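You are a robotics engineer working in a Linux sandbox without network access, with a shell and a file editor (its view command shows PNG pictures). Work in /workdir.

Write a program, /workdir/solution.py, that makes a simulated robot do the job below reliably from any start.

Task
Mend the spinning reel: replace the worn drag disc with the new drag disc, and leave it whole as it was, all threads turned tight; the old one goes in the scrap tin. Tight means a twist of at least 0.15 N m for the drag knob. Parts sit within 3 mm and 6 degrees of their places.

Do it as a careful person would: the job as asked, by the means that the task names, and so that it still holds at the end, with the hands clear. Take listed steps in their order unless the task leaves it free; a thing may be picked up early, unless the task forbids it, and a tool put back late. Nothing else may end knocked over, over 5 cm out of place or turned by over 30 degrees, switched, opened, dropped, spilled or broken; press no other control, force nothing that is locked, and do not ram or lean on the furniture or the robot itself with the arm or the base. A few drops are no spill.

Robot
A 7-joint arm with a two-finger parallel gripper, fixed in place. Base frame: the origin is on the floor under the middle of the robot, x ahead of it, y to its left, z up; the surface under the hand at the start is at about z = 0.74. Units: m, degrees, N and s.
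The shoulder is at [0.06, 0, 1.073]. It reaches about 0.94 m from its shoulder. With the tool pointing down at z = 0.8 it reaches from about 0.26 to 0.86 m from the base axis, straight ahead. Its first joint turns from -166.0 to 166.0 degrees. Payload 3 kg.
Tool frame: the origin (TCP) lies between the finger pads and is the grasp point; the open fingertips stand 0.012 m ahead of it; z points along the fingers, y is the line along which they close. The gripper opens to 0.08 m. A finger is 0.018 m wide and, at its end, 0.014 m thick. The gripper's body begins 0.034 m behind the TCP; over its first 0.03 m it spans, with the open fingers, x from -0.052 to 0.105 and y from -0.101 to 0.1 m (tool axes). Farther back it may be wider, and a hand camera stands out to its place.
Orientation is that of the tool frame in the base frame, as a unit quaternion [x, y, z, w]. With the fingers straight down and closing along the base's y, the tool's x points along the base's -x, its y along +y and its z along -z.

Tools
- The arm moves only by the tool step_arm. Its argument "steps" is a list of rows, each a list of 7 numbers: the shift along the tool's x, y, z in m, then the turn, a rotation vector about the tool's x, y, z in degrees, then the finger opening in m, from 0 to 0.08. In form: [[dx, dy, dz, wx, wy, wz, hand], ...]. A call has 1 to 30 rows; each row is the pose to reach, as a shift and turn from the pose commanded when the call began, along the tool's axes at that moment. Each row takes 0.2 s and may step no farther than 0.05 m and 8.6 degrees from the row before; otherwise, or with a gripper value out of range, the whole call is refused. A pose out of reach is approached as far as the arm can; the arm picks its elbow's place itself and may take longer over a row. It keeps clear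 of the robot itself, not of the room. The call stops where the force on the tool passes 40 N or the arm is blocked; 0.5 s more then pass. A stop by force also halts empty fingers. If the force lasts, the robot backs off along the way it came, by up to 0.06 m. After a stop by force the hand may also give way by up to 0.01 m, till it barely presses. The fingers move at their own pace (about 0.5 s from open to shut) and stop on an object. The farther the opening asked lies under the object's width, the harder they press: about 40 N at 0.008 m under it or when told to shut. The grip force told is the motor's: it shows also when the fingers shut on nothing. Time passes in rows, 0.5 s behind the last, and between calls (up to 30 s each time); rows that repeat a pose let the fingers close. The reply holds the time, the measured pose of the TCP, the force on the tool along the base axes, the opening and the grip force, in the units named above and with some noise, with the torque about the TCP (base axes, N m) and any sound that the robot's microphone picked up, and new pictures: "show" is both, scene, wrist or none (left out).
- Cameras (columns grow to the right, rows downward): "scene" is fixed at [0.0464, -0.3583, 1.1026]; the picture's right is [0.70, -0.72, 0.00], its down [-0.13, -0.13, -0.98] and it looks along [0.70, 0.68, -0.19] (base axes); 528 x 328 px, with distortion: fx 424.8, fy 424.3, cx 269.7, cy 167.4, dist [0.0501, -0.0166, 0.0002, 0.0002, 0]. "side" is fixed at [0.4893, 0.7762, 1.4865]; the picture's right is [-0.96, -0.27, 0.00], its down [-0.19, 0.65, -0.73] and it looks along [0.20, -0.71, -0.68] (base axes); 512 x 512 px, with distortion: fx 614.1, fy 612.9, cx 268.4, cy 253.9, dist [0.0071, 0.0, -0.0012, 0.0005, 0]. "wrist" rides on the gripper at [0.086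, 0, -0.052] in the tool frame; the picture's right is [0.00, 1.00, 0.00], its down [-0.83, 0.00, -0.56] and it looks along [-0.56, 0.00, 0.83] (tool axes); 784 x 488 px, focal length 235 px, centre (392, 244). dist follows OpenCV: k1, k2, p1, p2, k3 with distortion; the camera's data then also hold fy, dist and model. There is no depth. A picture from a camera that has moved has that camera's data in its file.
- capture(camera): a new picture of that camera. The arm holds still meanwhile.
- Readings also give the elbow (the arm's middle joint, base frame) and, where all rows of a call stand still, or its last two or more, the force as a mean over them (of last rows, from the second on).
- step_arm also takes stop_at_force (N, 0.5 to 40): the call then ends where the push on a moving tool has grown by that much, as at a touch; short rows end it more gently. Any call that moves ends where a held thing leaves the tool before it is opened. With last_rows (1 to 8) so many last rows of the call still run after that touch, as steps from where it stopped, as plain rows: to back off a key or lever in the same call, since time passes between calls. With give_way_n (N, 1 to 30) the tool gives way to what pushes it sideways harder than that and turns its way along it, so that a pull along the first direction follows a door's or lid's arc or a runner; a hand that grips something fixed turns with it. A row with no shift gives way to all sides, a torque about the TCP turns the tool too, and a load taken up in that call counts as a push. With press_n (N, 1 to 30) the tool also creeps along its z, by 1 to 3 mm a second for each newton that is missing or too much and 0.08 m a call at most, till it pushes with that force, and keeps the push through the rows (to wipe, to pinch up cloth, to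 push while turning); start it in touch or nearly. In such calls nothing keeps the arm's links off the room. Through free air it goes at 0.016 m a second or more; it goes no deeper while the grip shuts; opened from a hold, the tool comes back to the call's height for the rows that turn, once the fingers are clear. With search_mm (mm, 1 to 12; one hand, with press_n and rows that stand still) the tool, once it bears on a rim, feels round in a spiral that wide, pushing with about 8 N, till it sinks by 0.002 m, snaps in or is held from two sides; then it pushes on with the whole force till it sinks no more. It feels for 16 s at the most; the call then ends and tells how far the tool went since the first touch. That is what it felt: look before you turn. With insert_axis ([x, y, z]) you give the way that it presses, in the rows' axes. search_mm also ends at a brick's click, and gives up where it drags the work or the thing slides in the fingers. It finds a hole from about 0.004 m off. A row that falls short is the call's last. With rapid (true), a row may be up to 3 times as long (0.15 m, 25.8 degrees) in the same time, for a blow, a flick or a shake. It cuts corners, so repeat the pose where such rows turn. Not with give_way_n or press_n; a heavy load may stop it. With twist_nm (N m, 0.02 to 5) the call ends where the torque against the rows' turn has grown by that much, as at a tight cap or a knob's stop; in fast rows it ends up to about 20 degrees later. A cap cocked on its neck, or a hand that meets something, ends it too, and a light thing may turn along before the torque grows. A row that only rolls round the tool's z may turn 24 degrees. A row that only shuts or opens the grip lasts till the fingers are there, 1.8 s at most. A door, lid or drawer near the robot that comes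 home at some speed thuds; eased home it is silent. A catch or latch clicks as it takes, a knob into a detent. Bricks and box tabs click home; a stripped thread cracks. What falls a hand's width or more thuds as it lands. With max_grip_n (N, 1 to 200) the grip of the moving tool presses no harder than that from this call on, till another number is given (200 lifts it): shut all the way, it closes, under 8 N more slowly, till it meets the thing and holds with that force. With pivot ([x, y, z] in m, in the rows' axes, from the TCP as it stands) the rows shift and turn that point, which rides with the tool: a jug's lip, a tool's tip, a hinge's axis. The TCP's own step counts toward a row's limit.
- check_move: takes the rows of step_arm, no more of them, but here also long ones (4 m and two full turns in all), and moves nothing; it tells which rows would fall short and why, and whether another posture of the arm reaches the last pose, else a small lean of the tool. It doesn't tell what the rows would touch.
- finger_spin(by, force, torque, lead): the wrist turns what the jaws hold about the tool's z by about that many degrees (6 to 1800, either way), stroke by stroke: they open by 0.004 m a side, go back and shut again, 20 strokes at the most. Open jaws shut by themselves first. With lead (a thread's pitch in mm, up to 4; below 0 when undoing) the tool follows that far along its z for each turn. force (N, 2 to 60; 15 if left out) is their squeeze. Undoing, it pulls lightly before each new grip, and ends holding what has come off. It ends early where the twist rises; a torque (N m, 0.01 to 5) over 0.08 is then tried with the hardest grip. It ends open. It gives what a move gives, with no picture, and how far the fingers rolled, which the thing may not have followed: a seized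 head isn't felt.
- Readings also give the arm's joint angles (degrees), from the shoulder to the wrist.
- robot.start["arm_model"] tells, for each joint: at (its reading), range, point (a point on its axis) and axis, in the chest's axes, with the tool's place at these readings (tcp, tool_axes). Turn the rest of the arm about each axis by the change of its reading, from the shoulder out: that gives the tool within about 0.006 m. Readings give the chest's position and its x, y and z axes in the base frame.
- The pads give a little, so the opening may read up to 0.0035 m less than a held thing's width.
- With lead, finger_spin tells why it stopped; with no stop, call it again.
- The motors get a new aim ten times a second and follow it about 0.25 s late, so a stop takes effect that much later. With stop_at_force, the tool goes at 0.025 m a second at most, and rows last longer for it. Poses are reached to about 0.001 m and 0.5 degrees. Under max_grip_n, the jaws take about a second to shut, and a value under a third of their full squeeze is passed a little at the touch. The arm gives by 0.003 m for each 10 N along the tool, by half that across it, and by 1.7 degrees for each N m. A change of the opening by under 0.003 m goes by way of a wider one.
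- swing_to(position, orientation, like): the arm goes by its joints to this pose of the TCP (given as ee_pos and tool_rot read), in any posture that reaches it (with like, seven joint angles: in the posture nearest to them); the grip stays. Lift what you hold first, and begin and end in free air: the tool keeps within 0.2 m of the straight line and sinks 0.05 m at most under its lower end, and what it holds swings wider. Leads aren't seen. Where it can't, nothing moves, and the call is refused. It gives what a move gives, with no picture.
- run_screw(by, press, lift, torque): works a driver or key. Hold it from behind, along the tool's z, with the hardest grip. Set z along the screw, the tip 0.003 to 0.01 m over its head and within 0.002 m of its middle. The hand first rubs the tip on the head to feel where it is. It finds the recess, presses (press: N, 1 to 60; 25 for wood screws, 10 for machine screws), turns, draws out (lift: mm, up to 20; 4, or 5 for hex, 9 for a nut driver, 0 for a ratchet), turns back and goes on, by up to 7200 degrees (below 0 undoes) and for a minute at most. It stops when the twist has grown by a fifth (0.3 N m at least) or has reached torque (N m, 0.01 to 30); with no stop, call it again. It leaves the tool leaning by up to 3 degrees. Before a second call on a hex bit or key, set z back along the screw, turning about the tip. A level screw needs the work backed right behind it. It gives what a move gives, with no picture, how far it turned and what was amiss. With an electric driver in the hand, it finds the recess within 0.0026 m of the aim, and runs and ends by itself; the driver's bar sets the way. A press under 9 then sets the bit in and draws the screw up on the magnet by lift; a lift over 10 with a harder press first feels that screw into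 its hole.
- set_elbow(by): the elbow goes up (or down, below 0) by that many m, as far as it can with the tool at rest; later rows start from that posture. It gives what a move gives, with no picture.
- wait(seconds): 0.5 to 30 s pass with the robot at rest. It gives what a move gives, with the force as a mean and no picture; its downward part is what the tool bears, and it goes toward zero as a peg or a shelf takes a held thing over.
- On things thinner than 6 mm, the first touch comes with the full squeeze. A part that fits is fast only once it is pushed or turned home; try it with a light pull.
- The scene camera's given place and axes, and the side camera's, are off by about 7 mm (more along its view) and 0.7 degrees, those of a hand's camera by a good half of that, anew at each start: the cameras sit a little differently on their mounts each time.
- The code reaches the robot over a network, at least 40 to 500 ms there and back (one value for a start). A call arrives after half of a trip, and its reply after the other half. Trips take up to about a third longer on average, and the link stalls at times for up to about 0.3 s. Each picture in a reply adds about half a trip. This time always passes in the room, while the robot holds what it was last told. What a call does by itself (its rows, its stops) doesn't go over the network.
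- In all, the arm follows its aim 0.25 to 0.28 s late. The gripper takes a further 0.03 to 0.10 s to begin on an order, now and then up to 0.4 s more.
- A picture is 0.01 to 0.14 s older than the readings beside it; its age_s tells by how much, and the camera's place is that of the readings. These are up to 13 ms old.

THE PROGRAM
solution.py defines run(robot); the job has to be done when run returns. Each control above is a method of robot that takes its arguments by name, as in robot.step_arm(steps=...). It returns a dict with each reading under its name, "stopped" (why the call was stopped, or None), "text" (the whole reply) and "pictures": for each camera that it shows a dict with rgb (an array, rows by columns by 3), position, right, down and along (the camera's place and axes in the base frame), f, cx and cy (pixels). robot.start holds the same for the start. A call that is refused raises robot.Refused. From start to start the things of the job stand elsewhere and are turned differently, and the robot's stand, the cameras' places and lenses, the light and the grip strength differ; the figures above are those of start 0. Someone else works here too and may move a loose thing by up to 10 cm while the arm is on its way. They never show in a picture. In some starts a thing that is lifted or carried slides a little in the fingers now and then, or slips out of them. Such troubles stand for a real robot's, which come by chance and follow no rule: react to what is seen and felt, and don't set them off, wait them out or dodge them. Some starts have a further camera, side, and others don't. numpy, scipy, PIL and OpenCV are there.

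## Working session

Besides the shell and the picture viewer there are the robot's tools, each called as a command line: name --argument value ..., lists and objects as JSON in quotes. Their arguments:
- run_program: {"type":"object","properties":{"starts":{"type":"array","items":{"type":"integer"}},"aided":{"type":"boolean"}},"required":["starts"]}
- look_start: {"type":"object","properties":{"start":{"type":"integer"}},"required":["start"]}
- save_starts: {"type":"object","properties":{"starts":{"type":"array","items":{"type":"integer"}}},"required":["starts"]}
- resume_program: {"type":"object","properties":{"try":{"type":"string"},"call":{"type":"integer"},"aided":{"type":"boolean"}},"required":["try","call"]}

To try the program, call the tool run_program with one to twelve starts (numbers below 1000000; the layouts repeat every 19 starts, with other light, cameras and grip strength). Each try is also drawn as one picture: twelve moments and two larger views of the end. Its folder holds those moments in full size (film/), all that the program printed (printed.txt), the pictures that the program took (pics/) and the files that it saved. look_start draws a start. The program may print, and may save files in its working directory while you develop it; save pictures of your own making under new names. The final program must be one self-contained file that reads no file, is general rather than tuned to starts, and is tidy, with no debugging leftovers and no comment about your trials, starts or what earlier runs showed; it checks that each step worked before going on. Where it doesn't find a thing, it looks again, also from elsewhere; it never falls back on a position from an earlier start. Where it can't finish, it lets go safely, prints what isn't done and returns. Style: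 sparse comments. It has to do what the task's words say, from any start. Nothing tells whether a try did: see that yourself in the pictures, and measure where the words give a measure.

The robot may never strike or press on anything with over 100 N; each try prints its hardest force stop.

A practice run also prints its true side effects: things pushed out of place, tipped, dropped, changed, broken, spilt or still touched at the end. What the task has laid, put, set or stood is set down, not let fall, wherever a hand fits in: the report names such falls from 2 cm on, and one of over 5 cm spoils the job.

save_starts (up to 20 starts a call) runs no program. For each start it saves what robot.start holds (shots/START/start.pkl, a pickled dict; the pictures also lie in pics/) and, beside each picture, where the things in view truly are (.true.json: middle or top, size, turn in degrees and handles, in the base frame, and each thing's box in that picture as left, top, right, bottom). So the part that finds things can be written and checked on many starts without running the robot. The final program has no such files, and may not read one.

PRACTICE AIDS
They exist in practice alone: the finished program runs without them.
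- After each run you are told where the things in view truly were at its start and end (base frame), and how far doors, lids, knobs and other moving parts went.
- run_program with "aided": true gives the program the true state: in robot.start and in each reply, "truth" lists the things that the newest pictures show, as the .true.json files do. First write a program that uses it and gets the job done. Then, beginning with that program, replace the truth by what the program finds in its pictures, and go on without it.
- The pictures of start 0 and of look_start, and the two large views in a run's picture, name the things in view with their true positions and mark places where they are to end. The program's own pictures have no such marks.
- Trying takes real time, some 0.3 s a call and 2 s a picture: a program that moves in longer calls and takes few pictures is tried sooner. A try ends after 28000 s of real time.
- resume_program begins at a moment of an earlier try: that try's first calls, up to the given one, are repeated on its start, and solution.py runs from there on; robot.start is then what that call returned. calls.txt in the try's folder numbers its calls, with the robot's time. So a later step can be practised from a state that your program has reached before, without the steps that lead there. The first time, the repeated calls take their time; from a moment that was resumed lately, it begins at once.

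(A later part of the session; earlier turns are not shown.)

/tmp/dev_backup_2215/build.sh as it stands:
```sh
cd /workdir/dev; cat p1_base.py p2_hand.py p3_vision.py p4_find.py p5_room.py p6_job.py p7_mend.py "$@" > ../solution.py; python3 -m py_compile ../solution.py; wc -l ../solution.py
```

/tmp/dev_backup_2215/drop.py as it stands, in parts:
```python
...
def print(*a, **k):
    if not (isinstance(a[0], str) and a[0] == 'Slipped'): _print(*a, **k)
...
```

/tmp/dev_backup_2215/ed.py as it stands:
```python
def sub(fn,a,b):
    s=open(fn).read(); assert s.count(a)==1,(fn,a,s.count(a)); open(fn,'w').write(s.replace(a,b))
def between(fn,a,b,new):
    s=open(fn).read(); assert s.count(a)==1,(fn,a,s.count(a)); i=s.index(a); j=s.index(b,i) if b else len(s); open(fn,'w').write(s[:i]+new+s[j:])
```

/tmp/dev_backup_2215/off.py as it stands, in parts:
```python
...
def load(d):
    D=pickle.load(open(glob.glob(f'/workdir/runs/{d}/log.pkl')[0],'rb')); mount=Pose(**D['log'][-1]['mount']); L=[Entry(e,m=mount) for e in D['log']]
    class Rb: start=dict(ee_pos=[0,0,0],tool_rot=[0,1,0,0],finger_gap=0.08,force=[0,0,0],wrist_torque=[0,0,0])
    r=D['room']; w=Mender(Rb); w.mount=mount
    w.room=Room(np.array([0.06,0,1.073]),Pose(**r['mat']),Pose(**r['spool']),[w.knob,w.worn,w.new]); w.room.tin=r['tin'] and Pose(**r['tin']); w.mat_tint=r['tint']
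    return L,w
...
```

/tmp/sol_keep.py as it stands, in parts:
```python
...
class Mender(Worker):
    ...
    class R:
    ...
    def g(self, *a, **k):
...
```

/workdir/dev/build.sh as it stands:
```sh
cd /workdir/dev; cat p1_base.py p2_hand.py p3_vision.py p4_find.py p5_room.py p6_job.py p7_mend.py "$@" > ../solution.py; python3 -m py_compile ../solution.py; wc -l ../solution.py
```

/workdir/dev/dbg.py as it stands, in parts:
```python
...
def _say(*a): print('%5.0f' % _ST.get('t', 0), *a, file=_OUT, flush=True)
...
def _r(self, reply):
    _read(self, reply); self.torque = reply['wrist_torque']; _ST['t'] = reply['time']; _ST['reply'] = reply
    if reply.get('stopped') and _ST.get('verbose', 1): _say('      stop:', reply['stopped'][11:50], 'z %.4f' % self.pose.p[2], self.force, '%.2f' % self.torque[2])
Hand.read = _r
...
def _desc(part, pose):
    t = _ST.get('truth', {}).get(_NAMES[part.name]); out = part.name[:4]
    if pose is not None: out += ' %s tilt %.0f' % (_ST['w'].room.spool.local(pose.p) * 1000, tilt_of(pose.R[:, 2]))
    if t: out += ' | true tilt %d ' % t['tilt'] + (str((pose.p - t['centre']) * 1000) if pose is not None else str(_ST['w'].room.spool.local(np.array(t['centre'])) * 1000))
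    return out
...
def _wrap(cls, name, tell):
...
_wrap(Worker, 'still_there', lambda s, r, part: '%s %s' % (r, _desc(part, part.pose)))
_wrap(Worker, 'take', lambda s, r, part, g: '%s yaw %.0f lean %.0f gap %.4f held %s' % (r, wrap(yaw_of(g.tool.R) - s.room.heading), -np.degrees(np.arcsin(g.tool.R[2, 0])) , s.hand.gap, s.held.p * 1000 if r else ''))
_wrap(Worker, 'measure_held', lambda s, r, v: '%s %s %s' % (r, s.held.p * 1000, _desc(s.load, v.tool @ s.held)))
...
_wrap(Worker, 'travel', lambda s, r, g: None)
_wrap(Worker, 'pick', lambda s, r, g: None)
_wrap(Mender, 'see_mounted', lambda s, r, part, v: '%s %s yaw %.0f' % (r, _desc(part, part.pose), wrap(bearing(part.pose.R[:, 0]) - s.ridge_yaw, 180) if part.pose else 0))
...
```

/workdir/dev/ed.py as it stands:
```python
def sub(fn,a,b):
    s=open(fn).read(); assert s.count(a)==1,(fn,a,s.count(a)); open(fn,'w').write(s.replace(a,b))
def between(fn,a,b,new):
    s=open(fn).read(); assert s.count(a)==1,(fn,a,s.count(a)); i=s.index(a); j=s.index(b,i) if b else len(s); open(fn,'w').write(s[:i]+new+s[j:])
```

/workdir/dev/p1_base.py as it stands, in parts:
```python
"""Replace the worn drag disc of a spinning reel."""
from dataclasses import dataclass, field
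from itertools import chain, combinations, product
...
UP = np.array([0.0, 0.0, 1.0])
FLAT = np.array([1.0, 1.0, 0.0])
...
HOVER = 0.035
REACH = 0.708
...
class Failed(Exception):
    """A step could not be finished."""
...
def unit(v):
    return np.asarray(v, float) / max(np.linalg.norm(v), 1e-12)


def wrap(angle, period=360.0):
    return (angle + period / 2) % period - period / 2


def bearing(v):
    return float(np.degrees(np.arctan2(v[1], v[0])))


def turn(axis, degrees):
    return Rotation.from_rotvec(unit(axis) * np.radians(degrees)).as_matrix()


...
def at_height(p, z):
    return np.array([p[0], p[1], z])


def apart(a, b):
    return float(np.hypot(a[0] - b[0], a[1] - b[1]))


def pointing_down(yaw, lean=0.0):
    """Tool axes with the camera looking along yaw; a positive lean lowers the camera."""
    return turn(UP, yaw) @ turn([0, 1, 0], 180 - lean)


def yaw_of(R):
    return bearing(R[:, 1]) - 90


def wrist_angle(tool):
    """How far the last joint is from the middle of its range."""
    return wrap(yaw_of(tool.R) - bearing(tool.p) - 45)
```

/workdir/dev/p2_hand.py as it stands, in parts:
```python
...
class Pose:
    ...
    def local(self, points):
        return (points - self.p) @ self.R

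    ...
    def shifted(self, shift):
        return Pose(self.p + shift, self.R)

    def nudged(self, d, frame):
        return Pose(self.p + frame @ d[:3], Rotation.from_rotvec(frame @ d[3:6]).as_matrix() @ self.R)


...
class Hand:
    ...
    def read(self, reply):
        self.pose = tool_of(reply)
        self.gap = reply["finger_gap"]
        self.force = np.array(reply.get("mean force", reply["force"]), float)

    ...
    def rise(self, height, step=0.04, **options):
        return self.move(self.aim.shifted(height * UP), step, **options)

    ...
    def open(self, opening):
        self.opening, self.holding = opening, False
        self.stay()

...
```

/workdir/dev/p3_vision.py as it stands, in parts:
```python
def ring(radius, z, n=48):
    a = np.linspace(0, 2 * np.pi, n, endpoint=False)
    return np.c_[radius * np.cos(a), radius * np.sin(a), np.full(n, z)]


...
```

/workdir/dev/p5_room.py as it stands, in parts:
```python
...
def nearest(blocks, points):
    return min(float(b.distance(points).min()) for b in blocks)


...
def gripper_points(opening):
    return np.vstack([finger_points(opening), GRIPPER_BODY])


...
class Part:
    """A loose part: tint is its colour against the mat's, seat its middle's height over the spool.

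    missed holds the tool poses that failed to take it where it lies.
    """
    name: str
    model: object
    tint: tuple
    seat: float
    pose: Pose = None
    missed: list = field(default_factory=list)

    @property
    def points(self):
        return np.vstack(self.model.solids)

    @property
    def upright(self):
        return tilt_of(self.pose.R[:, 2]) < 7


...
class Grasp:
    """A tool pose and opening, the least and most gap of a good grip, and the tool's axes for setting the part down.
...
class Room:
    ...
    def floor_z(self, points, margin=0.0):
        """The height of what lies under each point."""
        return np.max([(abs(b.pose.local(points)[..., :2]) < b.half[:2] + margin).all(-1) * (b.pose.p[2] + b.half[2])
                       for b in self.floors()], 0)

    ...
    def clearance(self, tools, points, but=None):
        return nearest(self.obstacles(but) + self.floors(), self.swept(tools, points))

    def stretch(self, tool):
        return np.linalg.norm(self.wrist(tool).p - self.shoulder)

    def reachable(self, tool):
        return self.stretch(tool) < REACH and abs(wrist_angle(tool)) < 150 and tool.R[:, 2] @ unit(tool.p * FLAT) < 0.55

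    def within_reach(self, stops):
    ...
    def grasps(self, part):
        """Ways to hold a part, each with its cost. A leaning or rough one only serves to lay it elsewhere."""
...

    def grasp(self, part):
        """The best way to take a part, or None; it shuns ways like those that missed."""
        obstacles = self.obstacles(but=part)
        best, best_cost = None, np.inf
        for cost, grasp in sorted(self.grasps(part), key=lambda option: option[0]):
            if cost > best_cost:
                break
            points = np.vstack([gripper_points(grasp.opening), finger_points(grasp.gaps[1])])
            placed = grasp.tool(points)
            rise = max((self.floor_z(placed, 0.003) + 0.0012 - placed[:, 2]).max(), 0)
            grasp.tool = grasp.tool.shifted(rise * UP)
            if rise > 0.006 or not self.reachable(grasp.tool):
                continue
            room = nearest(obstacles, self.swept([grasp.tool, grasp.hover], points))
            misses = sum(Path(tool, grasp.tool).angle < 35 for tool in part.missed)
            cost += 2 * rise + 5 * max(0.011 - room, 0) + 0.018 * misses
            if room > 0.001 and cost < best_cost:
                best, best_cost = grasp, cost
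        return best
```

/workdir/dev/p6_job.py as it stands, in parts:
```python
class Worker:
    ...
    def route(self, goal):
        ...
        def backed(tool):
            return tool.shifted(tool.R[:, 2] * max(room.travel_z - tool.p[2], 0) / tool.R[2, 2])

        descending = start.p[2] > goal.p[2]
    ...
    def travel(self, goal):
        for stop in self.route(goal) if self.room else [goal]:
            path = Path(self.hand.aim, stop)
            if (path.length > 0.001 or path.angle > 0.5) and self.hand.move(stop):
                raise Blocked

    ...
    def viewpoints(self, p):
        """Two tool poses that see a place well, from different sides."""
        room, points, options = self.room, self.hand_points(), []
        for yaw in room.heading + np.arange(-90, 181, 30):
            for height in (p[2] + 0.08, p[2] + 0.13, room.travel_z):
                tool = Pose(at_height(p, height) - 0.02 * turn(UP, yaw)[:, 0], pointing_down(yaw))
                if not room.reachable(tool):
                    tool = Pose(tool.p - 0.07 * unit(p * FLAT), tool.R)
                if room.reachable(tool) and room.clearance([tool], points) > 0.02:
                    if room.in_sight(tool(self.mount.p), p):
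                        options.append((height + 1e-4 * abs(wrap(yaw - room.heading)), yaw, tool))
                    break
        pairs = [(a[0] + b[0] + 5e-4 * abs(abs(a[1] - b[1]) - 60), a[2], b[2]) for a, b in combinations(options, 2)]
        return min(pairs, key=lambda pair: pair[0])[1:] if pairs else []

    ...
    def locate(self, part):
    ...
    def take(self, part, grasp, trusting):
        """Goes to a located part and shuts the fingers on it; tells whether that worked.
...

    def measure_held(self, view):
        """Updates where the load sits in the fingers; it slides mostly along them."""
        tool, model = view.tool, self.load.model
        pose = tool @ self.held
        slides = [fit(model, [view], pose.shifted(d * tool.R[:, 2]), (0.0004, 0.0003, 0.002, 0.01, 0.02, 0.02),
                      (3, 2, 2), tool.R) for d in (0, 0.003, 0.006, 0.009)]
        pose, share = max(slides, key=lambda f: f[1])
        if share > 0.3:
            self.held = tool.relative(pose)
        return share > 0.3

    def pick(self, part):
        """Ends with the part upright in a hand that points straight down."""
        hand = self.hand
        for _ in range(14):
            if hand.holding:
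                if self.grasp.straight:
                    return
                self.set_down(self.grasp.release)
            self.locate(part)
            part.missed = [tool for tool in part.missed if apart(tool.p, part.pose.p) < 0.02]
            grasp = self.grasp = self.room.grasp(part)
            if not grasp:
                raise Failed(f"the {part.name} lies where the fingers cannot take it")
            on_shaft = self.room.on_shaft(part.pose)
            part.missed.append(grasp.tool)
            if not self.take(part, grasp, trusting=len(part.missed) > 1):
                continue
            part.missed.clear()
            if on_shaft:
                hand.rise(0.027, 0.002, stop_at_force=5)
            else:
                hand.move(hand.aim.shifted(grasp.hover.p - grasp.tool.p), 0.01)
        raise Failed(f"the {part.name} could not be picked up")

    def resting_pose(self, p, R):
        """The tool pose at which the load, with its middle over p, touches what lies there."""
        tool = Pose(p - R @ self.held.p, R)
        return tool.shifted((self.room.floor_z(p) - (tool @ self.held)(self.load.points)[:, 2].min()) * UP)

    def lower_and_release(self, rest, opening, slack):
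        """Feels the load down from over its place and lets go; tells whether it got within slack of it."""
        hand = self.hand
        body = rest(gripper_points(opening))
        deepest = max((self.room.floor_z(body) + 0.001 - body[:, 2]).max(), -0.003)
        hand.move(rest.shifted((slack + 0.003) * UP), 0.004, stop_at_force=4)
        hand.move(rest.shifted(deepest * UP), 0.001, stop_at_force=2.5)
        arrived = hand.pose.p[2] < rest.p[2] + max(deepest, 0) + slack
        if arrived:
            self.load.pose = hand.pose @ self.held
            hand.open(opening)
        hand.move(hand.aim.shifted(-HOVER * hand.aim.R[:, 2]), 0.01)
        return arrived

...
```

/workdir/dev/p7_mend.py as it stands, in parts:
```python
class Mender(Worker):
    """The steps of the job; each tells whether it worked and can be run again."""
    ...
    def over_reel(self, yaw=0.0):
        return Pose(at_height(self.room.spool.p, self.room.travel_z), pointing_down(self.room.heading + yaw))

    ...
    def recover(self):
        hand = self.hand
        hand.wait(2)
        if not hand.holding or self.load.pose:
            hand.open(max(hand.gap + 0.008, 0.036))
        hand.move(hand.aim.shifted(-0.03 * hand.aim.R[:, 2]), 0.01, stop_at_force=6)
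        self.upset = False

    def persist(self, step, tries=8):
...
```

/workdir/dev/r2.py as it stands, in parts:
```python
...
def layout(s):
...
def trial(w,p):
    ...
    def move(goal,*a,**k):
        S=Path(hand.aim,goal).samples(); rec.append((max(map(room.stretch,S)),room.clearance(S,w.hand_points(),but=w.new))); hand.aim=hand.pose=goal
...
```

```bash
cd /workdir; python3 - <<'E'
import pickle,glob,numpy as np,os
for f in sorted(glob.glob('runs/*/log.pkl')):
    if os.path.getsize(f)>60e6: continue
    try: d=pickle.load(open(f,'rb'))
    except Exception as e: continue
    L=d['log'] if isinstance(d,dict) else d
    first=None
    for e in L:
        if not isinstance(e,dict): break
        t={x['name']:x for x in e.get('truth') or []}.get('new drag disc')
        if not t: continue
        c=np.array(t['centre'])
        if first is None: first=c
        elif np.linalg.norm(c-first)>0.008:
            if c[2]<0.76: print(f.split('/')[1],e.get('t'),first,c,'d %.3f r %.3f->%.3f'%(np.linalg.norm(c-first),np.hypot(*first[:2]),np.hypot(*c[:2])),t['tilt'])
            break
E
ls runs | tr '\n' ' '; grep -c . runs/02[5-7]_*/steps.txt | tr '\n' ' '; grep -h "stop:" runs/02[5-7]_*/steps.txt | cut -c13-50 | sed 's/row [0-9]*//' | sort | uniq -c
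```

```text
015_start0 None [0.655 0.391 0.746] [0.728 0.426 0.746] d 0.081 r 0.763->0.843 0
028_start0 392.7 [0.655 0.391 0.746] [0.663 0.454 0.746] d 0.064 r 0.763->0.804 0
028_start1 341.8 [0.617 0.314 0.756] [0.695 0.282 0.756] d 0.084 r 0.692->0.750 0
028_start15 463.1 [0.763 0.401 0.756] [0.541 0.401 0.746] d 0.222 r 0.862->0.673 0
028_start4 429.8 [0.308 0.569 0.756] [0.241 0.523 0.746] d 0.082 r 0.647->0.576 0
028_start6 401.8 [0.678 0.224 0.756] [0.767 0.222 0.756] d 0.089 r 0.714->0.798 0
028_start7 457.3 [0.519 0.331 0.752] [0.487 0.277 0.746] d 0.063 r 0.616->0.560 0
028_start9 470.3 [0.785 0.288 0.756] [0.787 0.28  0.756] d 0.008 r 0.836->0.835 0
030_start102 377.3 [0.519 0.331 0.752] [0.487 0.275 0.746] d 0.065 r 0.616->0.559 0
030_start106 392.8 [0.719 0.048 0.756] [0.642 0.1   0.746] d 0.093 r 0.721->0.650 0
002_start6 003_start6 004_start6 005_start6 006_start6 007_start6 008_start6 009_start6 010_start6 011_start6 012_start6 013_start6 014_start0 014_start1 014_start2 014_start3 014_start4 014_start7 015_start0 015_start1 015_start10 015_start11 015_start13 015_start16 015_start17 015_start2 015_start5 015_start7 015_start8 015_start9 016_start6 017_start6 018_start6 019_start6 020_start0 020_start1 020_start10 020_start11 020_start12 020_start2 020_start3 020_start4 020_start5 020_start7 020_start8 020_start9 021_start0 021_start1 021_start11 021_start16 021_start2 021_start4 021_start7 021_start9 022_start1 023_start1 023_start10 023_start11 023_start12 023_start13 023_start14 023_start15 023_start17 023_start3 023_start4 023_start5 023_start8 024_start11 024_start13 024_start14 024_start17 024_start18 024_start25 024_start5 024_start8 025_start0 025_start1 025_start11 025_start16 025_start2 025_start4 025_start7 025_start9 026_start0 026_start1 026_start11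 026_start16 026_start2 026_start4 026_start7 026_start9 027_start10 027_start12 027_start13 027_start14 027_start3 027_start30 027_start35 027_start8 028_start0 028_start1 028_start15 028_start2 028_start4 028_start6 028_start7 028_start9 029_start100 029_start101 029_start102 029_start103 029_start104 029_start105 029_start106 029_start107 030_start100 030_start102 030_start104 030_start106 032_start104 runs/025_start0/steps.txt:0 runs/025_start1/steps.txt:0 runs/025_start11/steps.txt:0 runs/025_start16/steps.txt:0 runs/025_start2/steps.txt:0 runs/025_start4/steps.txt:0 runs/025_start7/steps.txt:0 runs/025_start9/steps.txt:0 runs/026_start0/steps.txt:280 runs/026_start1/steps.txt:230 runs/026_start11/steps.txt:171 runs/026_start16/steps.txt:249 runs/026_start2/steps.txt:275 runs/026_start4/steps.txt:279 runs/026_start7/steps.txt:265 runs/026_start9/steps.txt:273 runs/027_start10/steps.txt:172 runs/027_start12/steps.txt:164 runs/027_start13/steps.txt:142 runs/027_start14/steps.txt:159 runs/027_start3/steps.txt:181 runs/027_start30/steps.txt:197 runs/027_start35/steps.txt:183 runs/027_start8/steps.txt:164       3 stop: : the arm was blocked (fore
    166 stop: : the force on the tool ch
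     16 stop: : the force on the tool cha
      1 stop: : the force on the tool pa
      1 stop: : the held thing left the 
     18 stop: : the held thing left the t
```

```bash
cd /workdir; grep -B3 -A4 "arm was blocked" runs/02[5-7]_*/steps.txt | cut -c1-200
```

```text
runs/027_start35/steps.txt- 1106 recognise worn [  99.2 -100.  -126.9] tilt 90 | true tilt 90 [-0.3 -0.2  0.6] [0.44, 0.31, 0.57, 0.76, 0.51] #108
runs/027_start35/steps.txt- 1114 still_there True worn [  99.1  -99.4 -127. ] tilt 92 | true tilt 90 [-0.5  0.4  0.5] [0.74] #109
runs/027_start35/steps.txt- 1120 still_there True worn [  99.2  -99.4 -127.1] tilt 90 | true tilt 90 [-0.3  0.5  0.4] [0.55] #110
runs/027_start35/steps.txt: 1123       stop: row 7: the arm was blocked (forearm on  z 0.7763 [ 0.  -0.4  0.2] -0.02
runs/027_start35/steps.txt- 1125 take False yaw 134 lean -12 gap 0.0280 held  [0.55] #110
runs/027_start35/steps.txt- 1133 recognise worn [  99.8 -100.1 -126.5] tilt 90 | true tilt 90 [ 0.2 -0.2  1. ] [0.39, 0.21, 0.4, 0.43, 0.41] #112
runs/027_start35/steps.txt- 1141 still_there True worn [  99.8  -99.6 -126.6] tilt 91 | true tilt 90 [0.2 0.3 0.9] [0.77] #113
runs/027_start35/steps.txt- 1148 still_there True worn [ 100.1  -99.8 -126.7] tilt 91 | true tilt 90 [-0.5  0.1  0.8] [0.51] #114
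runs/027_start35/steps.txt: 1151       stop: row 6: the arm was blocked (forearm on  z 0.7750 [-0.1 -0.9 -0.1] -0.03
runs/027_start35/steps.txt- 1153 take False yaw 134 lean -12 gap 0.0280 held  [0.51] #114
runs/027_start35/steps.txt- 1161 recognise worn [ 100.  -100.7 -125.5] tilt 90 | true tilt 90 [-0.6 -0.9  1.9] [0.33, 0.25, 0.41, 0.43, 0.29] #116
runs/027_start35/steps.txt- 1170 still_there True worn [ 100.8  -99.6 -125.7] tilt 92 | true tilt 90 [0.2 0.2 1.8] [0.73] #117
runs/027_start35/steps.txt- 1177 still_there True worn [ 100.7 -100.  -125.8] tilt 91 | true tilt 90 [ 0.1 -0.2  1.7] [0.5] #118
runs/027_start35/steps.txt: 1180       stop: row 5: the arm was blocked (forearm on  z 0.7739 [-0.7  0.6 -0.2] -0.02
runs/027_start35/steps.txt- 1182 take False yaw 134 lean -12 gap 0.0280 held  [0.5] #118
runs/027_start35/steps.txt- 1190 recognise worn [ 100.6 -100.5 -125.9] tilt 90 | true tilt 90 [-0.  -0.6  1.6] [0.4, 0.19, 0.29, 0.29, 0.37] #120
runs/027_start35/steps.txt- 1206 still_there True worn [ 100.  -100.4 -126. ] tilt 91 | true tilt 90 [-0.6 -0.5  1.5] [0.75] #121
runs/027_start35/steps.txt- 1212 still_there True worn [ 100.3 -100.2 -126.3] tilt 93 | true tilt 90 [-0.3 -0.4  1.2] [0.75] #122
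```

```bash
cd /workdir/dev; grep -h "take .* lean -\(36\|48\)" ../runs/02[6-8]_*/steps.txt | awk '{print $3,$6,$7}' | sort | uniq -c; python3 - <<'E'
from ed import *
sub('p5_room.py','''        return self.stretch(tool) < REACH and abs(wrist_angle(tool)) < 150 and tool.R[:, 2] @ unit(tool.p * FLAT) < 0.55
''','''        stretch, outward_lean = self.stretch(tool), tool.R[:, 2] @ unit(tool.p * FLAT)
        return stretch < REACH and abs(wrist_angle(tool)) < 150 and outward_lean < (0.76 if stretch > 0.65 else 0.55)
''')
sub('p6_job.py','''                if not room.reachable(tool):
                    tool = Pose(tool.p - 0.07 * unit(p * FLAT), tool.R)
''','''                if not room.reachable(tool):
                    tool = tool.shifted(-np.clip(room.stretch(tool) - REACH + 0.01, 0.05, 0.12) * unit(p * FLAT))
''')
E
bash build.sh; export OMP_NUM_THREADS=1 OPENBLAS_NUM_THREADS=1; cat > r3.py <<'E'
from r2 import *
s=int(sys.argv[1]); w,p0=layout(s); room=w.room
for a in range(-60,100,30):
  for d in (0.07,0.1):
    p=p0+d*turn(UP,a)[:,0]
    if room.mat.local(p)[0]>0.10 and abs(room.mat.local(p)[1])<0.27: continue
    p[2]=room.floor_z(p)+0.006
    r=trial(w,p); w.new.pose=Pose(p,np.eye(3)); g=room.grasp(w.new)
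    print(s,r,room.spool.local(p),'r %.3f'%np.hypot(*p[:2]),g and 'yaw %.0f lean %.0f'%(yaw_of(g.tool.R),-np.degrees(np.arcsin(g.tool.R[2,0]))),flush=True)
E
(timeout 500 python3 r3.py 12 > /tmp/a.txt 2>&1 &) ; timeout 500 python3 r3.py 15 > /tmp/b.txt 2>&1; sleep 20; cat /tmp/a.txt /tmp/b.txt
```

```text
      2 False lean -36
      5 False lean -48
      2 True lean -36
      8 True lean -48
1464 ../solution.py
12 ok r [ 0.087  0.148 -0.134] r 0.865 yaw -0 lean 10
12 ok r [ 0.102  0.122 -0.134] r 0.869 yaw 15 lean 10
12 ok r [ 0.113  0.174 -0.134] r 0.899 yaw -0 lean 24
12 NOGRASP [ 0.113  0.244 -0.144] r 0.930 None
12 ok r [ 0.087  0.27  -0.144] r 0.921 yaw -135 lean -36
12 NOGRASP [ 0.102  0.296 -0.144] r 0.947 None
12 ok r [ 0.052  0.279 -0.144] r 0.896 yaw 15 lean 24
12 ok r [ 0.052  0.309 -0.144] r 0.912 yaw -135 lean -36
15 ok r [ 0.093  0.14  -0.134] r 0.868 yaw -0 lean 10
15 ok r [ 0.108  0.114 -0.134] r 0.872 yaw 15 lean 10
15 ok r [ 0.093  0.262 -0.144] r 0.922 yaw -150 lean -36
15 NOGRASP [ 0.108  0.288 -0.144] r 0.948 None
15 ok r [ 0.058  0.271 -0.144] r 0.897 yaw -135 lean -24
15 ok r [ 0.058  0.301 -0.144] r 0.913 yaw -135 lean -36
```

```bash
cd /workdir/dev; cat > far.py <<'E'

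# ---- far places practice: the robot itself puts the disc where a mover might ----
import random
def _run(robot):
    w = Mender(robot); t0 = _time.time(); random.seed(int(abs(robot.start['ee_pos'][0] * 1e4 + robot.start['ee_pos'][1] * 1e7)) + 5)
    w.persist(w.look_round); room, new, hand = w.room, w.new, w.hand
    p0 = new.pose.p.copy()
    def get():
        w.pick(new); return True
    while _time.time() - t0 < 900:
        p = p0 + random.uniform(0.06, 0.1) * turn(UP, bearing(p0) + random.uniform(-90, 90))[:, 0]
        if room.floor_z(p, 0.016) > 0.751 or (room.mat.local(p)[0] > 0.097 and abs(room.mat.local(p)[1]) < 0.28) or room.floor_z(p, 0.008) != room.floor_z(p, -0.008): continue
        p[2] = room.floor_z(p) + 0.006
        keep, new.pose = new.pose, Pose(p, np.eye(3)); g = room.grasp(new); new.pose = keep
        if not g: _say('no grasp at', room.spool.local(p) * 1000); continue
        try:
            w.persist(get)
            if not g.straight:
                q = room.spool(np.array([-0.03, 0.19, 0])); rest = w.resting_pose(q, pointing_down(room.heading))
                w.travel(rest.shifted(0.025 * UP)); w.lower_and_release(rest, 0.044, 0.012); w.locate(new)
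                near = Grasp(Pose(new.pose.p + g.tool.p - p, g.tool.R), g.opening, g.gaps, g.release, False)
                if not w.take(new, near, True): continue
                hand.move(near.hover, 0.01)
            w.travel(g.hover); w.lower_and_release(w.resting_pose(p, g.tool.R), 0.044, 0.012)
            w.travel(Pose(room.tin.p + 0.06 * UP, pointing_down(room.heading))); new.pose = Pose(p0, np.eye(3)); t1 = _ST['t']
            _say('FAR put', room.spool.local(p) * 1000, 'r %.3f' % np.hypot(*p[:2]))
            w.persist(get); w.travel(w.over_reel()); _say('FAR ok %.0f s' % (_ST['t'] - t1))
        except (Slipped, Blocked): w.upset = True; new.pose = None
        except Failed as e: _say('FAR FAILED', e); break
    w.persist(w.withdraw)
E
sed -i "s/lambda s, r, part, g: '%s yaw/lambda s, r, part, g, *a: '%s yaw/" dbg.py
python3 - <<'E'
from ed import *
sub('dbg.py',"    if reply.get('stopped') and","    for k in reply:\n        if 'out of reach' in k: _say('      REACH', str(reply[k])[:90], reply['joint angles'])\n    if reply.get('stopped') and")
sub('dbg.py',"reply['stopped'][11:50]","reply['stopped'][11:(110 if 'blocked' in reply['stopped'] else 50)]")
E
bash build.sh dbg.py far.py
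```

```text
1583 ../solution.py
```

run_program --starts '[9,12,15,11,3,8]' --aided true

```text
start 9: the program ran to its end; ended at 1075 s after 459 calls; force stops 0; side effects: none; picture: runs/033_start9/film.png
truly, at the start (base frame, m): reel spool middle [0.755, 0.15, 0.869], turned -90.0 degrees; new drag disc middle [0.785, 0.288, 0.756], turned 99.0 degrees; drag knob middle [0.755, 0.15, 0.913], turned -90.0 degrees; worn drag disc middle [0.755, 0.15, 0.896], turned -90.0 degrees; scrap tin top [0.73, -0.01, 0.754], turned -90.0 degrees; scrap tin middle [0.73, -0.01, 0.759], turned -90.0 degrees; spinning reel middle [0.778, 0.159, 0.83], turned -90.0 degrees; reel board middle [0.77, 0.15, 0.748], turned -90.0 degrees
truly, at the end (base frame, m): reel spool middle [0.755, 0.15, 0.869], turned -90.0 degrees; new drag disc middle [0.589, 0.15, 0.746], turned 101.0 degrees; drag knob middle [0.755, 0.15, 0.913], turned -90.0 degrees; worn drag disc middle [0.755, 0.15, 0.896], turned -90.0 degrees; scrap tin top [0.73, -0.01, 0.754], turned -90.0 degrees; spinning reel middle [0.778, 0.159, 0.83], turned -90.0 degrees; reel board middle [0.77, 0.15, 0.748], turned -90.0 degrees; scrap tin middle [0.73, -0.01, 0.759], turned -90.0 degrees
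Slipped new disc travel [ 30.7 137.3  69.3]
Slipped new disc pick [ 28.1 134.5 -91.9]
The new disc slipped from the fingers; looking for it.
Slipped new disc travel [ -29.1  191.3 -101.1]
Slipped new disc travel [-28.1 189.3  68.8]
real 1059 s cpu 171

start 12: the program ran to its end; ended at 1029 s after 441 calls; force stops 0; side effects: none; picture: runs/033_start12/film.png
truly, at the start (base frame, m): reel spool middle [0.705, 0.2, 0.869], turned -90.0 degrees; new drag disc middle [0.757, 0.409, 0.756], turned 155.0 degrees; drag knob middle [0.705, 0.2, 0.913], turned -90.0 degrees; worn drag disc middle [0.705, 0.2, 0.896], turned -90.0 degrees; scrap tin top [0.68, 0.04, 0.754], turned -90.0 degrees; scrap tin middle [0.68, 0.04, 0.759], turned -90.0 degrees
truly, at the end (base frame, m): 
Slipped new disc travel [-150.4  203.4  -96.2]
The new disc slipped from the fingers; looking for it.
Slipped new disc pick [ -19.8  282.3 -100.7]
The new disc slipped from the fingers; looking for it.
real 1005 s cpu 164

start 15: the program ran to its end; ended at 870 s after 412 calls; force stops 0; side effects: none; picture: runs/033_start15/film.png
truly, at the start (base frame, m): reel spool middle [0.705, 0.2, 0.869], turned -90.0 degrees; new drag disc middle [0.763, 0.401, 0.756], turned -108.0 degrees; drag knob middle [0.705, 0.2, 0.913], turned -90.0 degrees; worn drag disc middle [0.705, 0.2, 0.896], turned -90.0 degrees; scrap tin top [0.68, 0.04, 0.754], turned -90.0 degrees; scrap tin middle [0.68, 0.04, 0.759], turned -90.0 degrees
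truly, at the end (base frame, m): reel spool middle [0.705, 0.2, 0.869], turned -90.0 degrees; new drag disc middle [0.54, 0.199, 0.746], turned -107.0 degrees; drag knob middle [0.705, 0.2, 0.913], turned -90.0 degrees; worn drag disc middle [0.705, 0.2, 0.896], turned -90.0 degrees; scrap tin top [0.68, 0.04, 0.754], turned -90.0 degrees; spinning reel middle [0.728, 0.209, 0.83], turned -90.0 degrees; reel board middle [0.72, 0.2, 0.748], turned -90.0 degrees; scrap tin middle [0.68, 0.04, 0.759], turned -90.0 degrees
real 962 s cpu 148

start 11: the program ran to its end; ended at 935 s after 433 calls; force stops 1, the hardest at 40 N; side effects: none; picture: runs/033_start11/film.png
truly, at the start (base frame, m): reel spool middle [0.805, 0.05, 0.869], turned -90.0 degrees; new drag disc middle [0.719, 0.048, 0.756], turned 27.0 degrees; drag knob middle [0.805, 0.05, 0.913], turned -90.0 degrees; worn drag disc middle [0.805, 0.05, 0.896], turned -90.0 degrees; scrap tin top [0.78, -0.11, 0.754], turned -90.0 degrees
truly, at the end (base frame, m): reel spool middle [0.805, 0.05, 0.869], turned -90.0 degrees; new drag disc middle [0.64, 0.05, 0.746], turned 144.0 degrees; drag knob middle [0.805, 0.05, 0.913], turned -90.0 degrees; worn drag disc middle [0.805, 0.05, 0.896], turned -90.0 degrees; scrap tin top [0.78, -0.11, 0.754], turned -90.0 degrees; spinning reel middle [0.828, 0.058, 0.83], turned -90.0 degrees; reel board middle [0.82, 0.05, 0.748], turned -90.0 degrees; scrap tin middle [0.78, -0.11, 0.759], turned -90.0 degrees
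Blocked new disc travel [-29.7 149.  -31.9]
real 1038 s cpu 166

start 3: the program ran to its end; ended at 1044 s after 467 calls; force stops 0; side effects: none; picture: runs/033_start3/film.png
truly, at the start (base frame, m): reel spool middle [0.705, 0.15, 0.869], turned -90.0 degrees; new drag disc middle [0.723, 0.336, 0.756], turned 151.0 degrees; drag knob middle [0.705, 0.15, 0.913], turned -90.0 degrees; worn drag disc middle [0.705, 0.15, 0.896], turned -90.0 degrees; scrap tin top [0.68, -0.01, 0.754], turned -90.0 degrees; scrap tin middle [0.68, -0.01, 0.759], turned -90.0 degrees
truly, at the end (base frame, m): reel spool middle [0.705, 0.15, 0.869], turned -90.0 degrees; new drag disc middle [0.539, 0.149, 0.746], turned -36.0 degrees; drag knob middle [0.705, 0.15, 0.913], turned -90.0 degrees; worn drag disc middle [0.705, 0.15, 0.896], turned -90.0 degrees; scrap tin top [0.68, -0.01, 0.754], turned -90.0 degrees; spinning reel middle [0.728, 0.158, 0.83], turned -90.0 degrees; reel board middle [0.72, 0.15, 0.748], turned -90.0 degrees; scrap tin middle [0.68, -0.01, 0.759], turned -90.0 degrees
Slipped new disc lower_and_release [  51.   274.6 -122. ]
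Slipped new disc travel [  12.   274.9 -101.8]
Slipped new disc pick [  -1.4  257.5 -101.8]
The new disc slipped from the fingers; looking for it.
Slipped new disc travel [ -0.2 226.8  69. ]
The new disc slipped from the fingers; looking for it.
real 1032 s cpu 167

start 8: the program ran to its end; ended at 928 s after 376 calls; force stops 0; side effects: none; picture: runs/033_start8/film.png
truly, at the start (base frame, m): reel spool middle [0.534, 0.534, 0.869], turned -45.0 degrees; new drag disc middle [0.368, 0.606, 0.756], turned 140.0 degrees; drag knob middle [0.534, 0.534, 0.913], turned -45.0 degrees; worn drag disc middle [0.534, 0.534, 0.896], turned -45.0 degrees; scrap tin top [0.629, 0.403, 0.754], turned -45.0 degrees; scrap tin middle [0.629, 0.403, 0.759], turned -45.0 degrees
truly, at the end (base frame, m): reel spool middle [0.534, 0.534, 0.869], turned -45.0 degrees; new drag disc middle [0.427, 0.44, 0.746], turned 157.0 degrees; drag knob middle [0.534, 0.534, 0.913], turned -45.0 degrees; worn drag disc middle [0.534, 0.534, 0.896], turned -45.0 degrees; scrap tin top [0.629, 0.403, 0.754], turned -45.0 degrees; spinning reel middle [0.544, 0.556, 0.83], turned -45.0 degrees; reel board middle [0.544, 0.544, 0.748], turned -45.0 degrees; scrap tin middle [0.629, 0.403, 0.759], turned -45.0 degrees
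Slipped new disc travel [ -50.8  259.9 -102.8]
Slipped new disc travel [-165.6    0.9 -111. ]
The new disc slipped from the fingers; looking for it.
real 916 s cpu 144
```

```bash
cd /workdir; grep -h "FAR\|REACH\|no grasp\|blocked\|passed" runs/033_*/steps.txt | cut -c1-200; echo; grep -B8 -A6 "Blocked" runs/033_start11/steps.txt | cut -c1-200; tail -25 runs/033_start12/steps.txt | cut -c1-170
```

```text
  185 FAR put [ -72.    73.7 -134. ] r 0.743
  283 FAR ok 98 s
  325       stop: row 7: the force on the tool passed its z 0.8587 [0.1 0.  0.2] -0.02
  433 FAR put [ -26.3   74.1 -134. ] r 0.788
  438 FAR ok 5 s
  458 FAR put [ -77.1  -65.  -134. ] r 0.728
  512 FAR ok 54 s
  576 FAR put [ -86.6   67.7 -134. ] r 0.728
  671 FAR ok 95 s
  692 FAR put [ -58.1  -95.7 -134. ] r 0.748
  751 FAR ok 59 s
  822 FAR put [ -69.7  -69.6 -134. ] r 0.736
  915 FAR ok 93 s
   46 no grasp at [ 114.1  282.1 -144. ]
  205 FAR put [  13.   291.7 -144. ] r 0.869
  333 FAR ok 128 s
  412 FAR put [  12.1  296.  -144. ] r 0.871
  537 FAR ok 125 s
  616 FAR put [  85.1  267.8 -144. ] r 0.918
  834 FAR ok 218 s
  900 FAR put [ 100.4  170.2 -134. ] r 0.886
 1009 FAR ok 109 s
  184 FAR put [  29.2  284.4 -144. ] r 0.879
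  292 FAR ok 107 s
  362 FAR put [  98.6  124.8 -134. ] r 0.866
  480 FAR ok 118 s
  543 FAR put [ 100.6  137.6 -134. ] r 0.873
  652 FAR ok 109 s
  731 FAR put [  62.5  272.  -144. ] r 0.900
  851 FAR ok 119 s
  107 FAR put [   1.2  254.3 -144. ] r 0.813
  178 FAR ok 71 s
  356 FAR put [  15.7  256.2 -144. ] r 0.826
  516 FAR ok 161 s
  543 FAR put [  34.4  244.3 -144. ] r 0.837
  610 FAR ok 67 s
  729 FAR put [  -2.2  257.8 -144. ] r 0.812
  840 FAR ok 111 s
  912 FAR put [  77.3  249.6 -144. ] r 0.878
 1023 FAR ok 111 s
  114 FAR put [ -10.3  199.4 -134. ] r 0.771
  184 FAR ok 70 s
  212 FAR put [ -85.3  259.8 -144. ] r 0.719
  279 FAR ok 68 s
  308 FAR put [ -50.5  244.7 -144. ] r 0.746
  378 FAR ok 70 s
  450 FAR put [   9.3  231.8 -144. ] r 0.798
  572 FAR ok 121 s
  598 FAR put [  21.6  187.3 -134. ] r 0.799
  665 FAR ok 67 s
  692 FAR put [   0.1  127.2 -134. ] r 0.766
  758 FAR ok 67 s
  836 FAR put [ -23.8  119.6 -134. ] r 0.741
  910 FAR ok 74 s
  475 FAR put [ 110.5  107.7 -134. ] r 0.903
  615 FAR ok 140 s
  615 no grasp at [  91.8   74.9 -134. ]
  697 FAR put [ 102.   133.6 -134. ] r 0.903
  836 FAR ok 139 s
  917 FAR put [ 104.7  136.1 -134. ] r 0.906
 1055 FAR ok 138 s

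  264 still_there True new  [-164.9   99.1 -144. ] tilt 0 | true tilt 0 [-0.   0.2  0.6] [0.75] #29
  270 still_there True new  [-164.9   99.1 -144.1] tilt 0 | true tilt 0 [-0.   0.3  0.5] [0.69] #30
  273 still_there True new  [-164.6   99.1 -144. ] tilt 0 | true tilt 0 [0.3 0.2 0.7] [0.7] #31
  276 take True yaw -1 lean 0 gap 0.0264 held [0.2 0.  8. ] [0.7] #31
  283 FAR ok 98 s
  300 lower_and_release True new  [ -29.8  189.6 -134.4] tilt 0 | true tilt 0 [135.1  90.7  10.3]  #31
  309 recognise new  [ -29.9  189.2 -134. ] tilt 0 | true tilt 0 [-0.  -0.7  0.6] [0.8, 0.81, 0.8, 0.81, 0.82] #33
  325       stop: row 7: the force on the tool passed its z 0.8587 [0.1 0.  0.2] -0.02
  325 !! Blocked in travel [-29.7 149.  -31.9]
  342 locate_spool True [804.8  50.  890.6] [0.805, 0.05, 0.869] [1.0] #34
  352 recognise new  [ -30.1  189.5 -134. ] tilt 0 | true tilt 0 [-0.2 -0.4  0.6] [0.78, 0.79, 0.78, 0.81, 0.8] #36
  360 still_there True new  [ -30.   189.6 -134. ] tilt 0 | true tilt 0 [-0.  -0.4  0.6] [0.79] #37
  367 still_there True new  [ -29.9  189.6 -133.9] tilt 0 | true tilt 0 [-0.  -0.4  0.7] [0.76] #38
  369 take True yaw -1 lean 0 gap 0.0266 held [-0.5  0.   8. ] [0.76] #38
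  379       stop: row 17: the force on the tool changed b z 0.7645 [-0.5 -0.2  0.8] 0.02
  823 still_there True new  [-164.7  200.4 -143.9] tilt 0 [0.74] #76
  826 take True yaw -3 lean 0 gap 0.0258 held [-0.4  0.   8.1] [0.74] #76
  834 FAR ok 218 s
  850 lower_and_release True new  [ -29.9  189.8 -134. ] tilt 0  #76
  859 recognise new  [ -29.6  189.8 -134. ] tilt 0 | true tilt 180 [0.5 0.5 0.7] [0.87, 0.86, 0.88, 0.86, 0.88] #78
  866 still_there True new  [ -30.3  189.8 -133.9] tilt 0 | true tilt 180 [-0.2  0.5  0.8] [0.9] #79
  873 still_there True new  [ -30.3  189.6 -133.9] tilt 0 | true tilt 180 [-0.1  0.3  0.8] [0.86] #80
  876 take True yaw 15 lean 18 gap 0.0269 held [3.2 0.  8. ] [0.86] #80
  891 lower_and_release True new  [ 100.3  170.5 -132.9] tilt 0 | true tilt 180 [130.5 -18.1   1.8]  #80
  900 FAR put [ 100.4  170.2 -134. ] r 0.886
  915 recognise NO at [  53.2  208.5 -134. ] new  | true tilt 180 [ 100.7  170.7 -134.7] [0.3, 0.53, 0.18, 0.16, 0.23] #82
  925 locate_spool True [704.9 201.2 890.7] [0.705, 0.2, 0.869] [1.0] #83
  940 recognise new  [ 100.6  170.6 -134. ] tilt 0 | true tilt 180 [-0.4  0.2  0.7] [0.86, 0.87, 0.88, 0.87, 0.86] #85
  948 still_there True new  [ 100.4  170.2 -133.8] tilt 0 | true tilt 180 [-0.5 -0.1  0.9] [0.91] #86
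  954 still_there True new  [ 100.2  169.8 -133.6] tilt 0 | true tilt 180 [-0.7 -0.5  1.1] [0.93] #87
  957 take True yaw 18 lean 18 gap 0.0271 held [3.2 0.  9.5] [0.93] #87
  971       stop: row 17: the force on the tool changed b z 0.7567 [-0.3  0.9  0.8] 0.00
  975 lower_and_release True new  [-165.5  149.2 -144. ] tilt 0 | true tilt 180 [-266.3  -22.4   -9.3]  #87
  985 recognise new  [-165.   149.7 -144. ] tilt 0 [0.86, 0.83, 0.85, 0.85, 0.7] #89
  992 still_there True new  [-164.8  149.7 -143.9] tilt 0 [0.85] #90
  999 still_there True new  [-164.9  149.4 -144.1] tilt 0 [0.74] #91
 1001 take True yaw -5 lean 0 gap 0.0269 held [0. 0. 7.] [0.74] #91
 1009 FAR ok 109 s
 1020       stop: row 17: the force on the tool changed b z 0.7538 [ 0.2  0.6 -0.2] 0.00
 1024 lower_and_release True new  [-165.9    0.2 -143.9] tilt 0  #91
```

```bash
cd /workdir/dev; bash build.sh; export OMP_NUM_THREADS=1 OPENBLAS_NUM_THREADS=1; cat > r4.py <<'E'
from r2 import *
for s in map(int,sys.argv[1:]):
  w,p0=layout(s); room=w.room; n=0; bad=[]
  for a in range(0,360,15):
    for d in (0.065,0.095):
      p=p0+d*turn(UP,a)[:,0]
      if room.floor_z(p,0.016)>0.751 or (room.mat.local(p)[0]>0.105 and abs(room.mat.local(p)[1])<0.27) or apart(p,w.knob.pose.p)<0.035: continue
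      p[2]=room.floor_z(p)+0.006; n+=1
      w.new.pose=Pose(p,np.eye(3))
      if not room.grasp(w.new): bad.append(np.round(room.spool.local(p)[:2]*1000).astype(int).tolist())
  print(s,n,bad,flush=True)
E
(timeout 570 python3 r4.py 9 11 13 16 17 4 14 7 1 > /tmp/a.txt 2>&1 &) ; timeout 570 python3 r4.py 12 15 3 5 6 10 18 2 8 > /tmp/b.txt 2>&1; sleep 5; cat /tmp/a.txt /tmp/b.txt
```

```text
1464 ../solution.py
9 38 [[78, 220], [55, 230], [30, 233], [62, 82], [76, 92], [112, 90]]
11 26 []
13 48 []
16 22 []
17 38 []
4 30 []
14 37 []
7 44 []
1 43 []
12 43 [[115, 226], [108, 241], [119, 276], [100, 291], [77, 301]]
15 38 [[114, 233], [104, 247], [106, 283], [83, 293]]
3 48 [[100, 234]]
5 46 []
6 48 []
10 32 [[120, 229]]
18 48 []
2 48 []
8 48 []
```

```bash
cd /workdir/dev; python3 - <<'E'
from ed import *
sub('p5_room.py','''    @property
    def hover(self):
        return Pose(self.tool.p - HOVER * self.tool.R[:, 2], self.tool.R)
''','''    @property
    def hover(self):
        return self.tool.backed(HOVER)
''')
sub('p2_hand.py','''    def nudged(self, d, frame):''','''    def backed(self, distance):
        return self.shifted(-distance * self.R[:, 2])

    def nudged(self, d, frame):''')
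sub('p6_job.py','''            return tool.shifted(tool.R[:, 2] * max(room.travel_z - tool.p[2], 0) / tool.R[2, 2])
''','''            return tool.backed(max(room.travel_z - tool.p[2], 0) / -tool.R[2, 2])
''')
sub('p6_job.py','hand.move(hand.aim.shifted(-HOVER * hand.aim.R[:, 2]), 0.01)','hand.move(hand.aim.backed(HOVER), 0.01)')
sub('p6_job.py','hand.move(hand.aim.shifted(grasp.hover.p - grasp.tool.p), 0.01)','hand.move(hand.aim.backed(HOVER), 0.01)')
sub('p7_mend.py','hand.aim.shifted(-0.03 * hand.aim.R[:, 2])','hand.aim.backed(0.03)')
sub('p5_room.py','''    def grasp(self, part):
        """The best way to take a part, or None; it shuns ways like those that missed."""
        obstacles = self.obstacles(but=part)
        best, best_cost = None, np.inf
        for cost, grasp in sorted(self.grasps(part), key=lambda option: option[0]):
''','''    def grasp(self, part, pose):
        """The best way to take a part that lies at pose, or None; it shuns ways like those that missed."""
        obstacles = self.obstacles(but=part)
        best, best_cost = None, np.inf
        for cost, grasp in sorted(self.grasps(replace(part, pose=pose)), key=lambda option: option[0]):
''')
sub('p5_room.py','''                best, best_cost = grasp, cost
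        return best
''','''                best, best_cost = grasp, cost
        return best

    def slide(self, part):
        """A tool pose with the shut fingertips on a part, and the shift that brings it to where it can be taken."""
        solid, obstacles, points = part.pose(part.points), self.obstacles(but=part), gripper_points(0)
        top, tools = at_height(part.pose.p, solid[:, 2].max()), []
        for lean, yaw in product((0, 24, -24, -48), range(0, 360, 15)):
            R = pointing_down(yaw, lean)
            tools.append(Pose(top - R @ [0.009 * np.sign(lean), 0, 0.012], R))
        for shift in sorted(np.vstack([ring(0.025, 0, 12), ring(0.05, 0, 12)]), key=lambda shift: shift @ top):
            track, end = np.vstack([solid + shift / 2, solid + shift]), part.pose.p + shift
            if nearest(obstacles, track) < 0 or (self.floor_z(track) - track[:, 2]).max() > 0.003:
                continue
            free = (tool for tool in tools if self.reachable(tool) and self.reachable(tool.shifted(shift))
                    and self.clearance([tool.backed(HOVER), tool, tool.shifted(shift)], points, part) > 0.0015)
            tool = next(free, None)
            if tool and self.grasp(part, Pose(at_height(end, self.floor_z(end) + part.model.height / 2), np.eye(3))):
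                return tool, shift
        raise Failed(f"the {part.name} lies where the fingers cannot take it")
''')
sub('p1_base.py','import dataclass, field','import dataclass, field, replace')
sub('p6_job.py','''            grasp = self.grasp = self.room.grasp(part)
            if not grasp:
                raise Failed(f"the {part.name} lies where the fingers cannot take it")
''','''            grasp = self.grasp = self.room.grasp(part, part.pose)
            if not grasp:
                self.slide(part)
                continue
''')
sub('p6_job.py','''    def measure_held(self, view):''','''    def slide(self, part):
        hand, (tool, shift) = self.hand, self.room.slide(part)
        hand.opening = 0.0
        self.travel(tool.backed(HOVER))
        if hand.move(tool.shifted(-0.004 * UP), 0.002, stop_at_force=3):
            hand.rise(-0.0015, 0.001, free=False)
            hand.move(hand.aim.shifted(shift), 0.003, free=False, stop_at_force=12)
            part.pose = part.pose.shifted((hand.pose.p - tool.p) * FLAT)
        hand.move(hand.aim.backed(HOVER), 0.01)

    def measure_held(self, view):''')
for f in ('r2.py','r3.py','r4.py'):
    s=open(f).read().replace('room.grasp(w.new)','room.grasp(w.new,w.new.pose)'); open(f,'w').write(s)
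sub('far.py','keep, new.pose = new.pose, Pose(p, np.eye(3)); g = room.grasp(new); new.pose = keep','g = room.grasp(new, Pose(p, np.eye(3)))')
sub('dbg.py',"_wrap(Worker, 'pick'","_wrap(Worker, 'slide', lambda s, r, part: 'yaw %.0f lean %.0f %s' % (wrap(yaw_of(s.hand.aim.R) - s.room.heading), -np.degrees(np.arcsin(s.hand.aim.R[2, 0])), _desc(part, part.pose)))\n_wrap(Worker, 'pick'")
E
bash build.sh; cat > r5.py <<'E'
from r2 import *
import time
C={9:[[78, 220], [55, 235], [30, 235], [62, 82], [76, 92], [112, 90],[92,75],[-20,0],[30,40],[40,-40]],12:[[115, 235], [108, 241], [119, 276], [100, 291], [77, 301]],15:[[114, 235], [104, 247], [106, 283], [83, 293]],3:[[100,235],[135,0],[135,150]],10:[[120,235]],0:[[-20,0],[30,40],[40,-40],[0,-40],[-30,30],[80,30]]}
for s in map(int,sys.argv[1:]):
  w,p0=layout(s); room=w.room
  for x,y in C[s]:
      p=room.spool(np.array([x,y,0])/1000); p[2]=room.floor_z(p)+0.006; w.new.pose=Pose(p,np.eye(3)); t0=time.time()
      if room.grasp(w.new,w.new.pose): print(s,x,y,'grasp'); continue
      try: t,sh=room.slide(w.new); print(s,x,y,'r %.3f'%np.hypot(*p[:2]),'yaw %.0f lean %.0f'%(yaw_of(t.R),-np.degrees(np.arcsin(t.R[2,0]))),sh,'%.0f s'%(time.time()-t0),flush=True)
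      except Failed: print(s,x,y,'r %.3f'%np.hypot(*p[:2]),'NONE','%.0f s'%(time.time()-t0),flush=True)
E
export OMP_NUM_THREADS=1 OPENBLAS_NUM_THREADS=1; (timeout 570 python3 r5.py 9 0 > /tmp/a.txt 2>&1 &) ; timeout 570 python3 r5.py 12 15 3 10 > /tmp/b.txt 2>&1; sleep 25; cat /tmp/a.txt /tmp/b.txt
```

```text
1496 ../solution.py
9 78 220 r 0.911 yaw -195 lean -48 [-0.025  0.043  0.   ] 2 s
9 55 235 r 0.897 yaw 0 lean 24 [-0.05  0.    0.  ] 2 s
9 30 235 grasp
9 62 82 r 0.849 NONE 6 s
9 76 92 r 0.866 NONE 6 s
9 112 90 r 0.900 NONE 4 s
9 92 75 r 0.876 NONE 4 s
9 -20 0 r 0.750 NONE 9 s
9 30 40 r 0.808 NONE 13 s
12 115 235 r 0.928 yaw -180 lean -48 [-0.043  0.025  0.   ] 4 s
12 108 241 r 0.925 yaw -180 lean -48 [-0.05  0.    0.  ] 3 s
12 119 276 r 0.952 NONE 2 s
12 100 291 r 0.943 NONE 2 s
12 77 301 r 0.929 yaw -165 lean -48 [-0.043 -0.025  0.   ] 2 s
15 114 235 r 0.927 yaw -180 lean -48 [-0.043  0.025  0.   ] 4 s
15 104 247 r 0.924 yaw -180 lean -48 [-0.05  0.    0.  ] 2 s
15 106 283 r 0.944 NONE 2 s
15 83 293 r 0.930 yaw -165 lean -48 [-0.043 -0.025  0.   ] 2 s
3 100 235 r 0.892 yaw 0 lean 24 [-0.05  0.    0.  ] 2 s
3 135 0 r 0.853 NONE 2 s
3 135 150 r 0.892 NONE 2 s
10 120 235 r 0.845 yaw 0 lean 24 [-0.043 -0.025  0.   ] 2 s
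```

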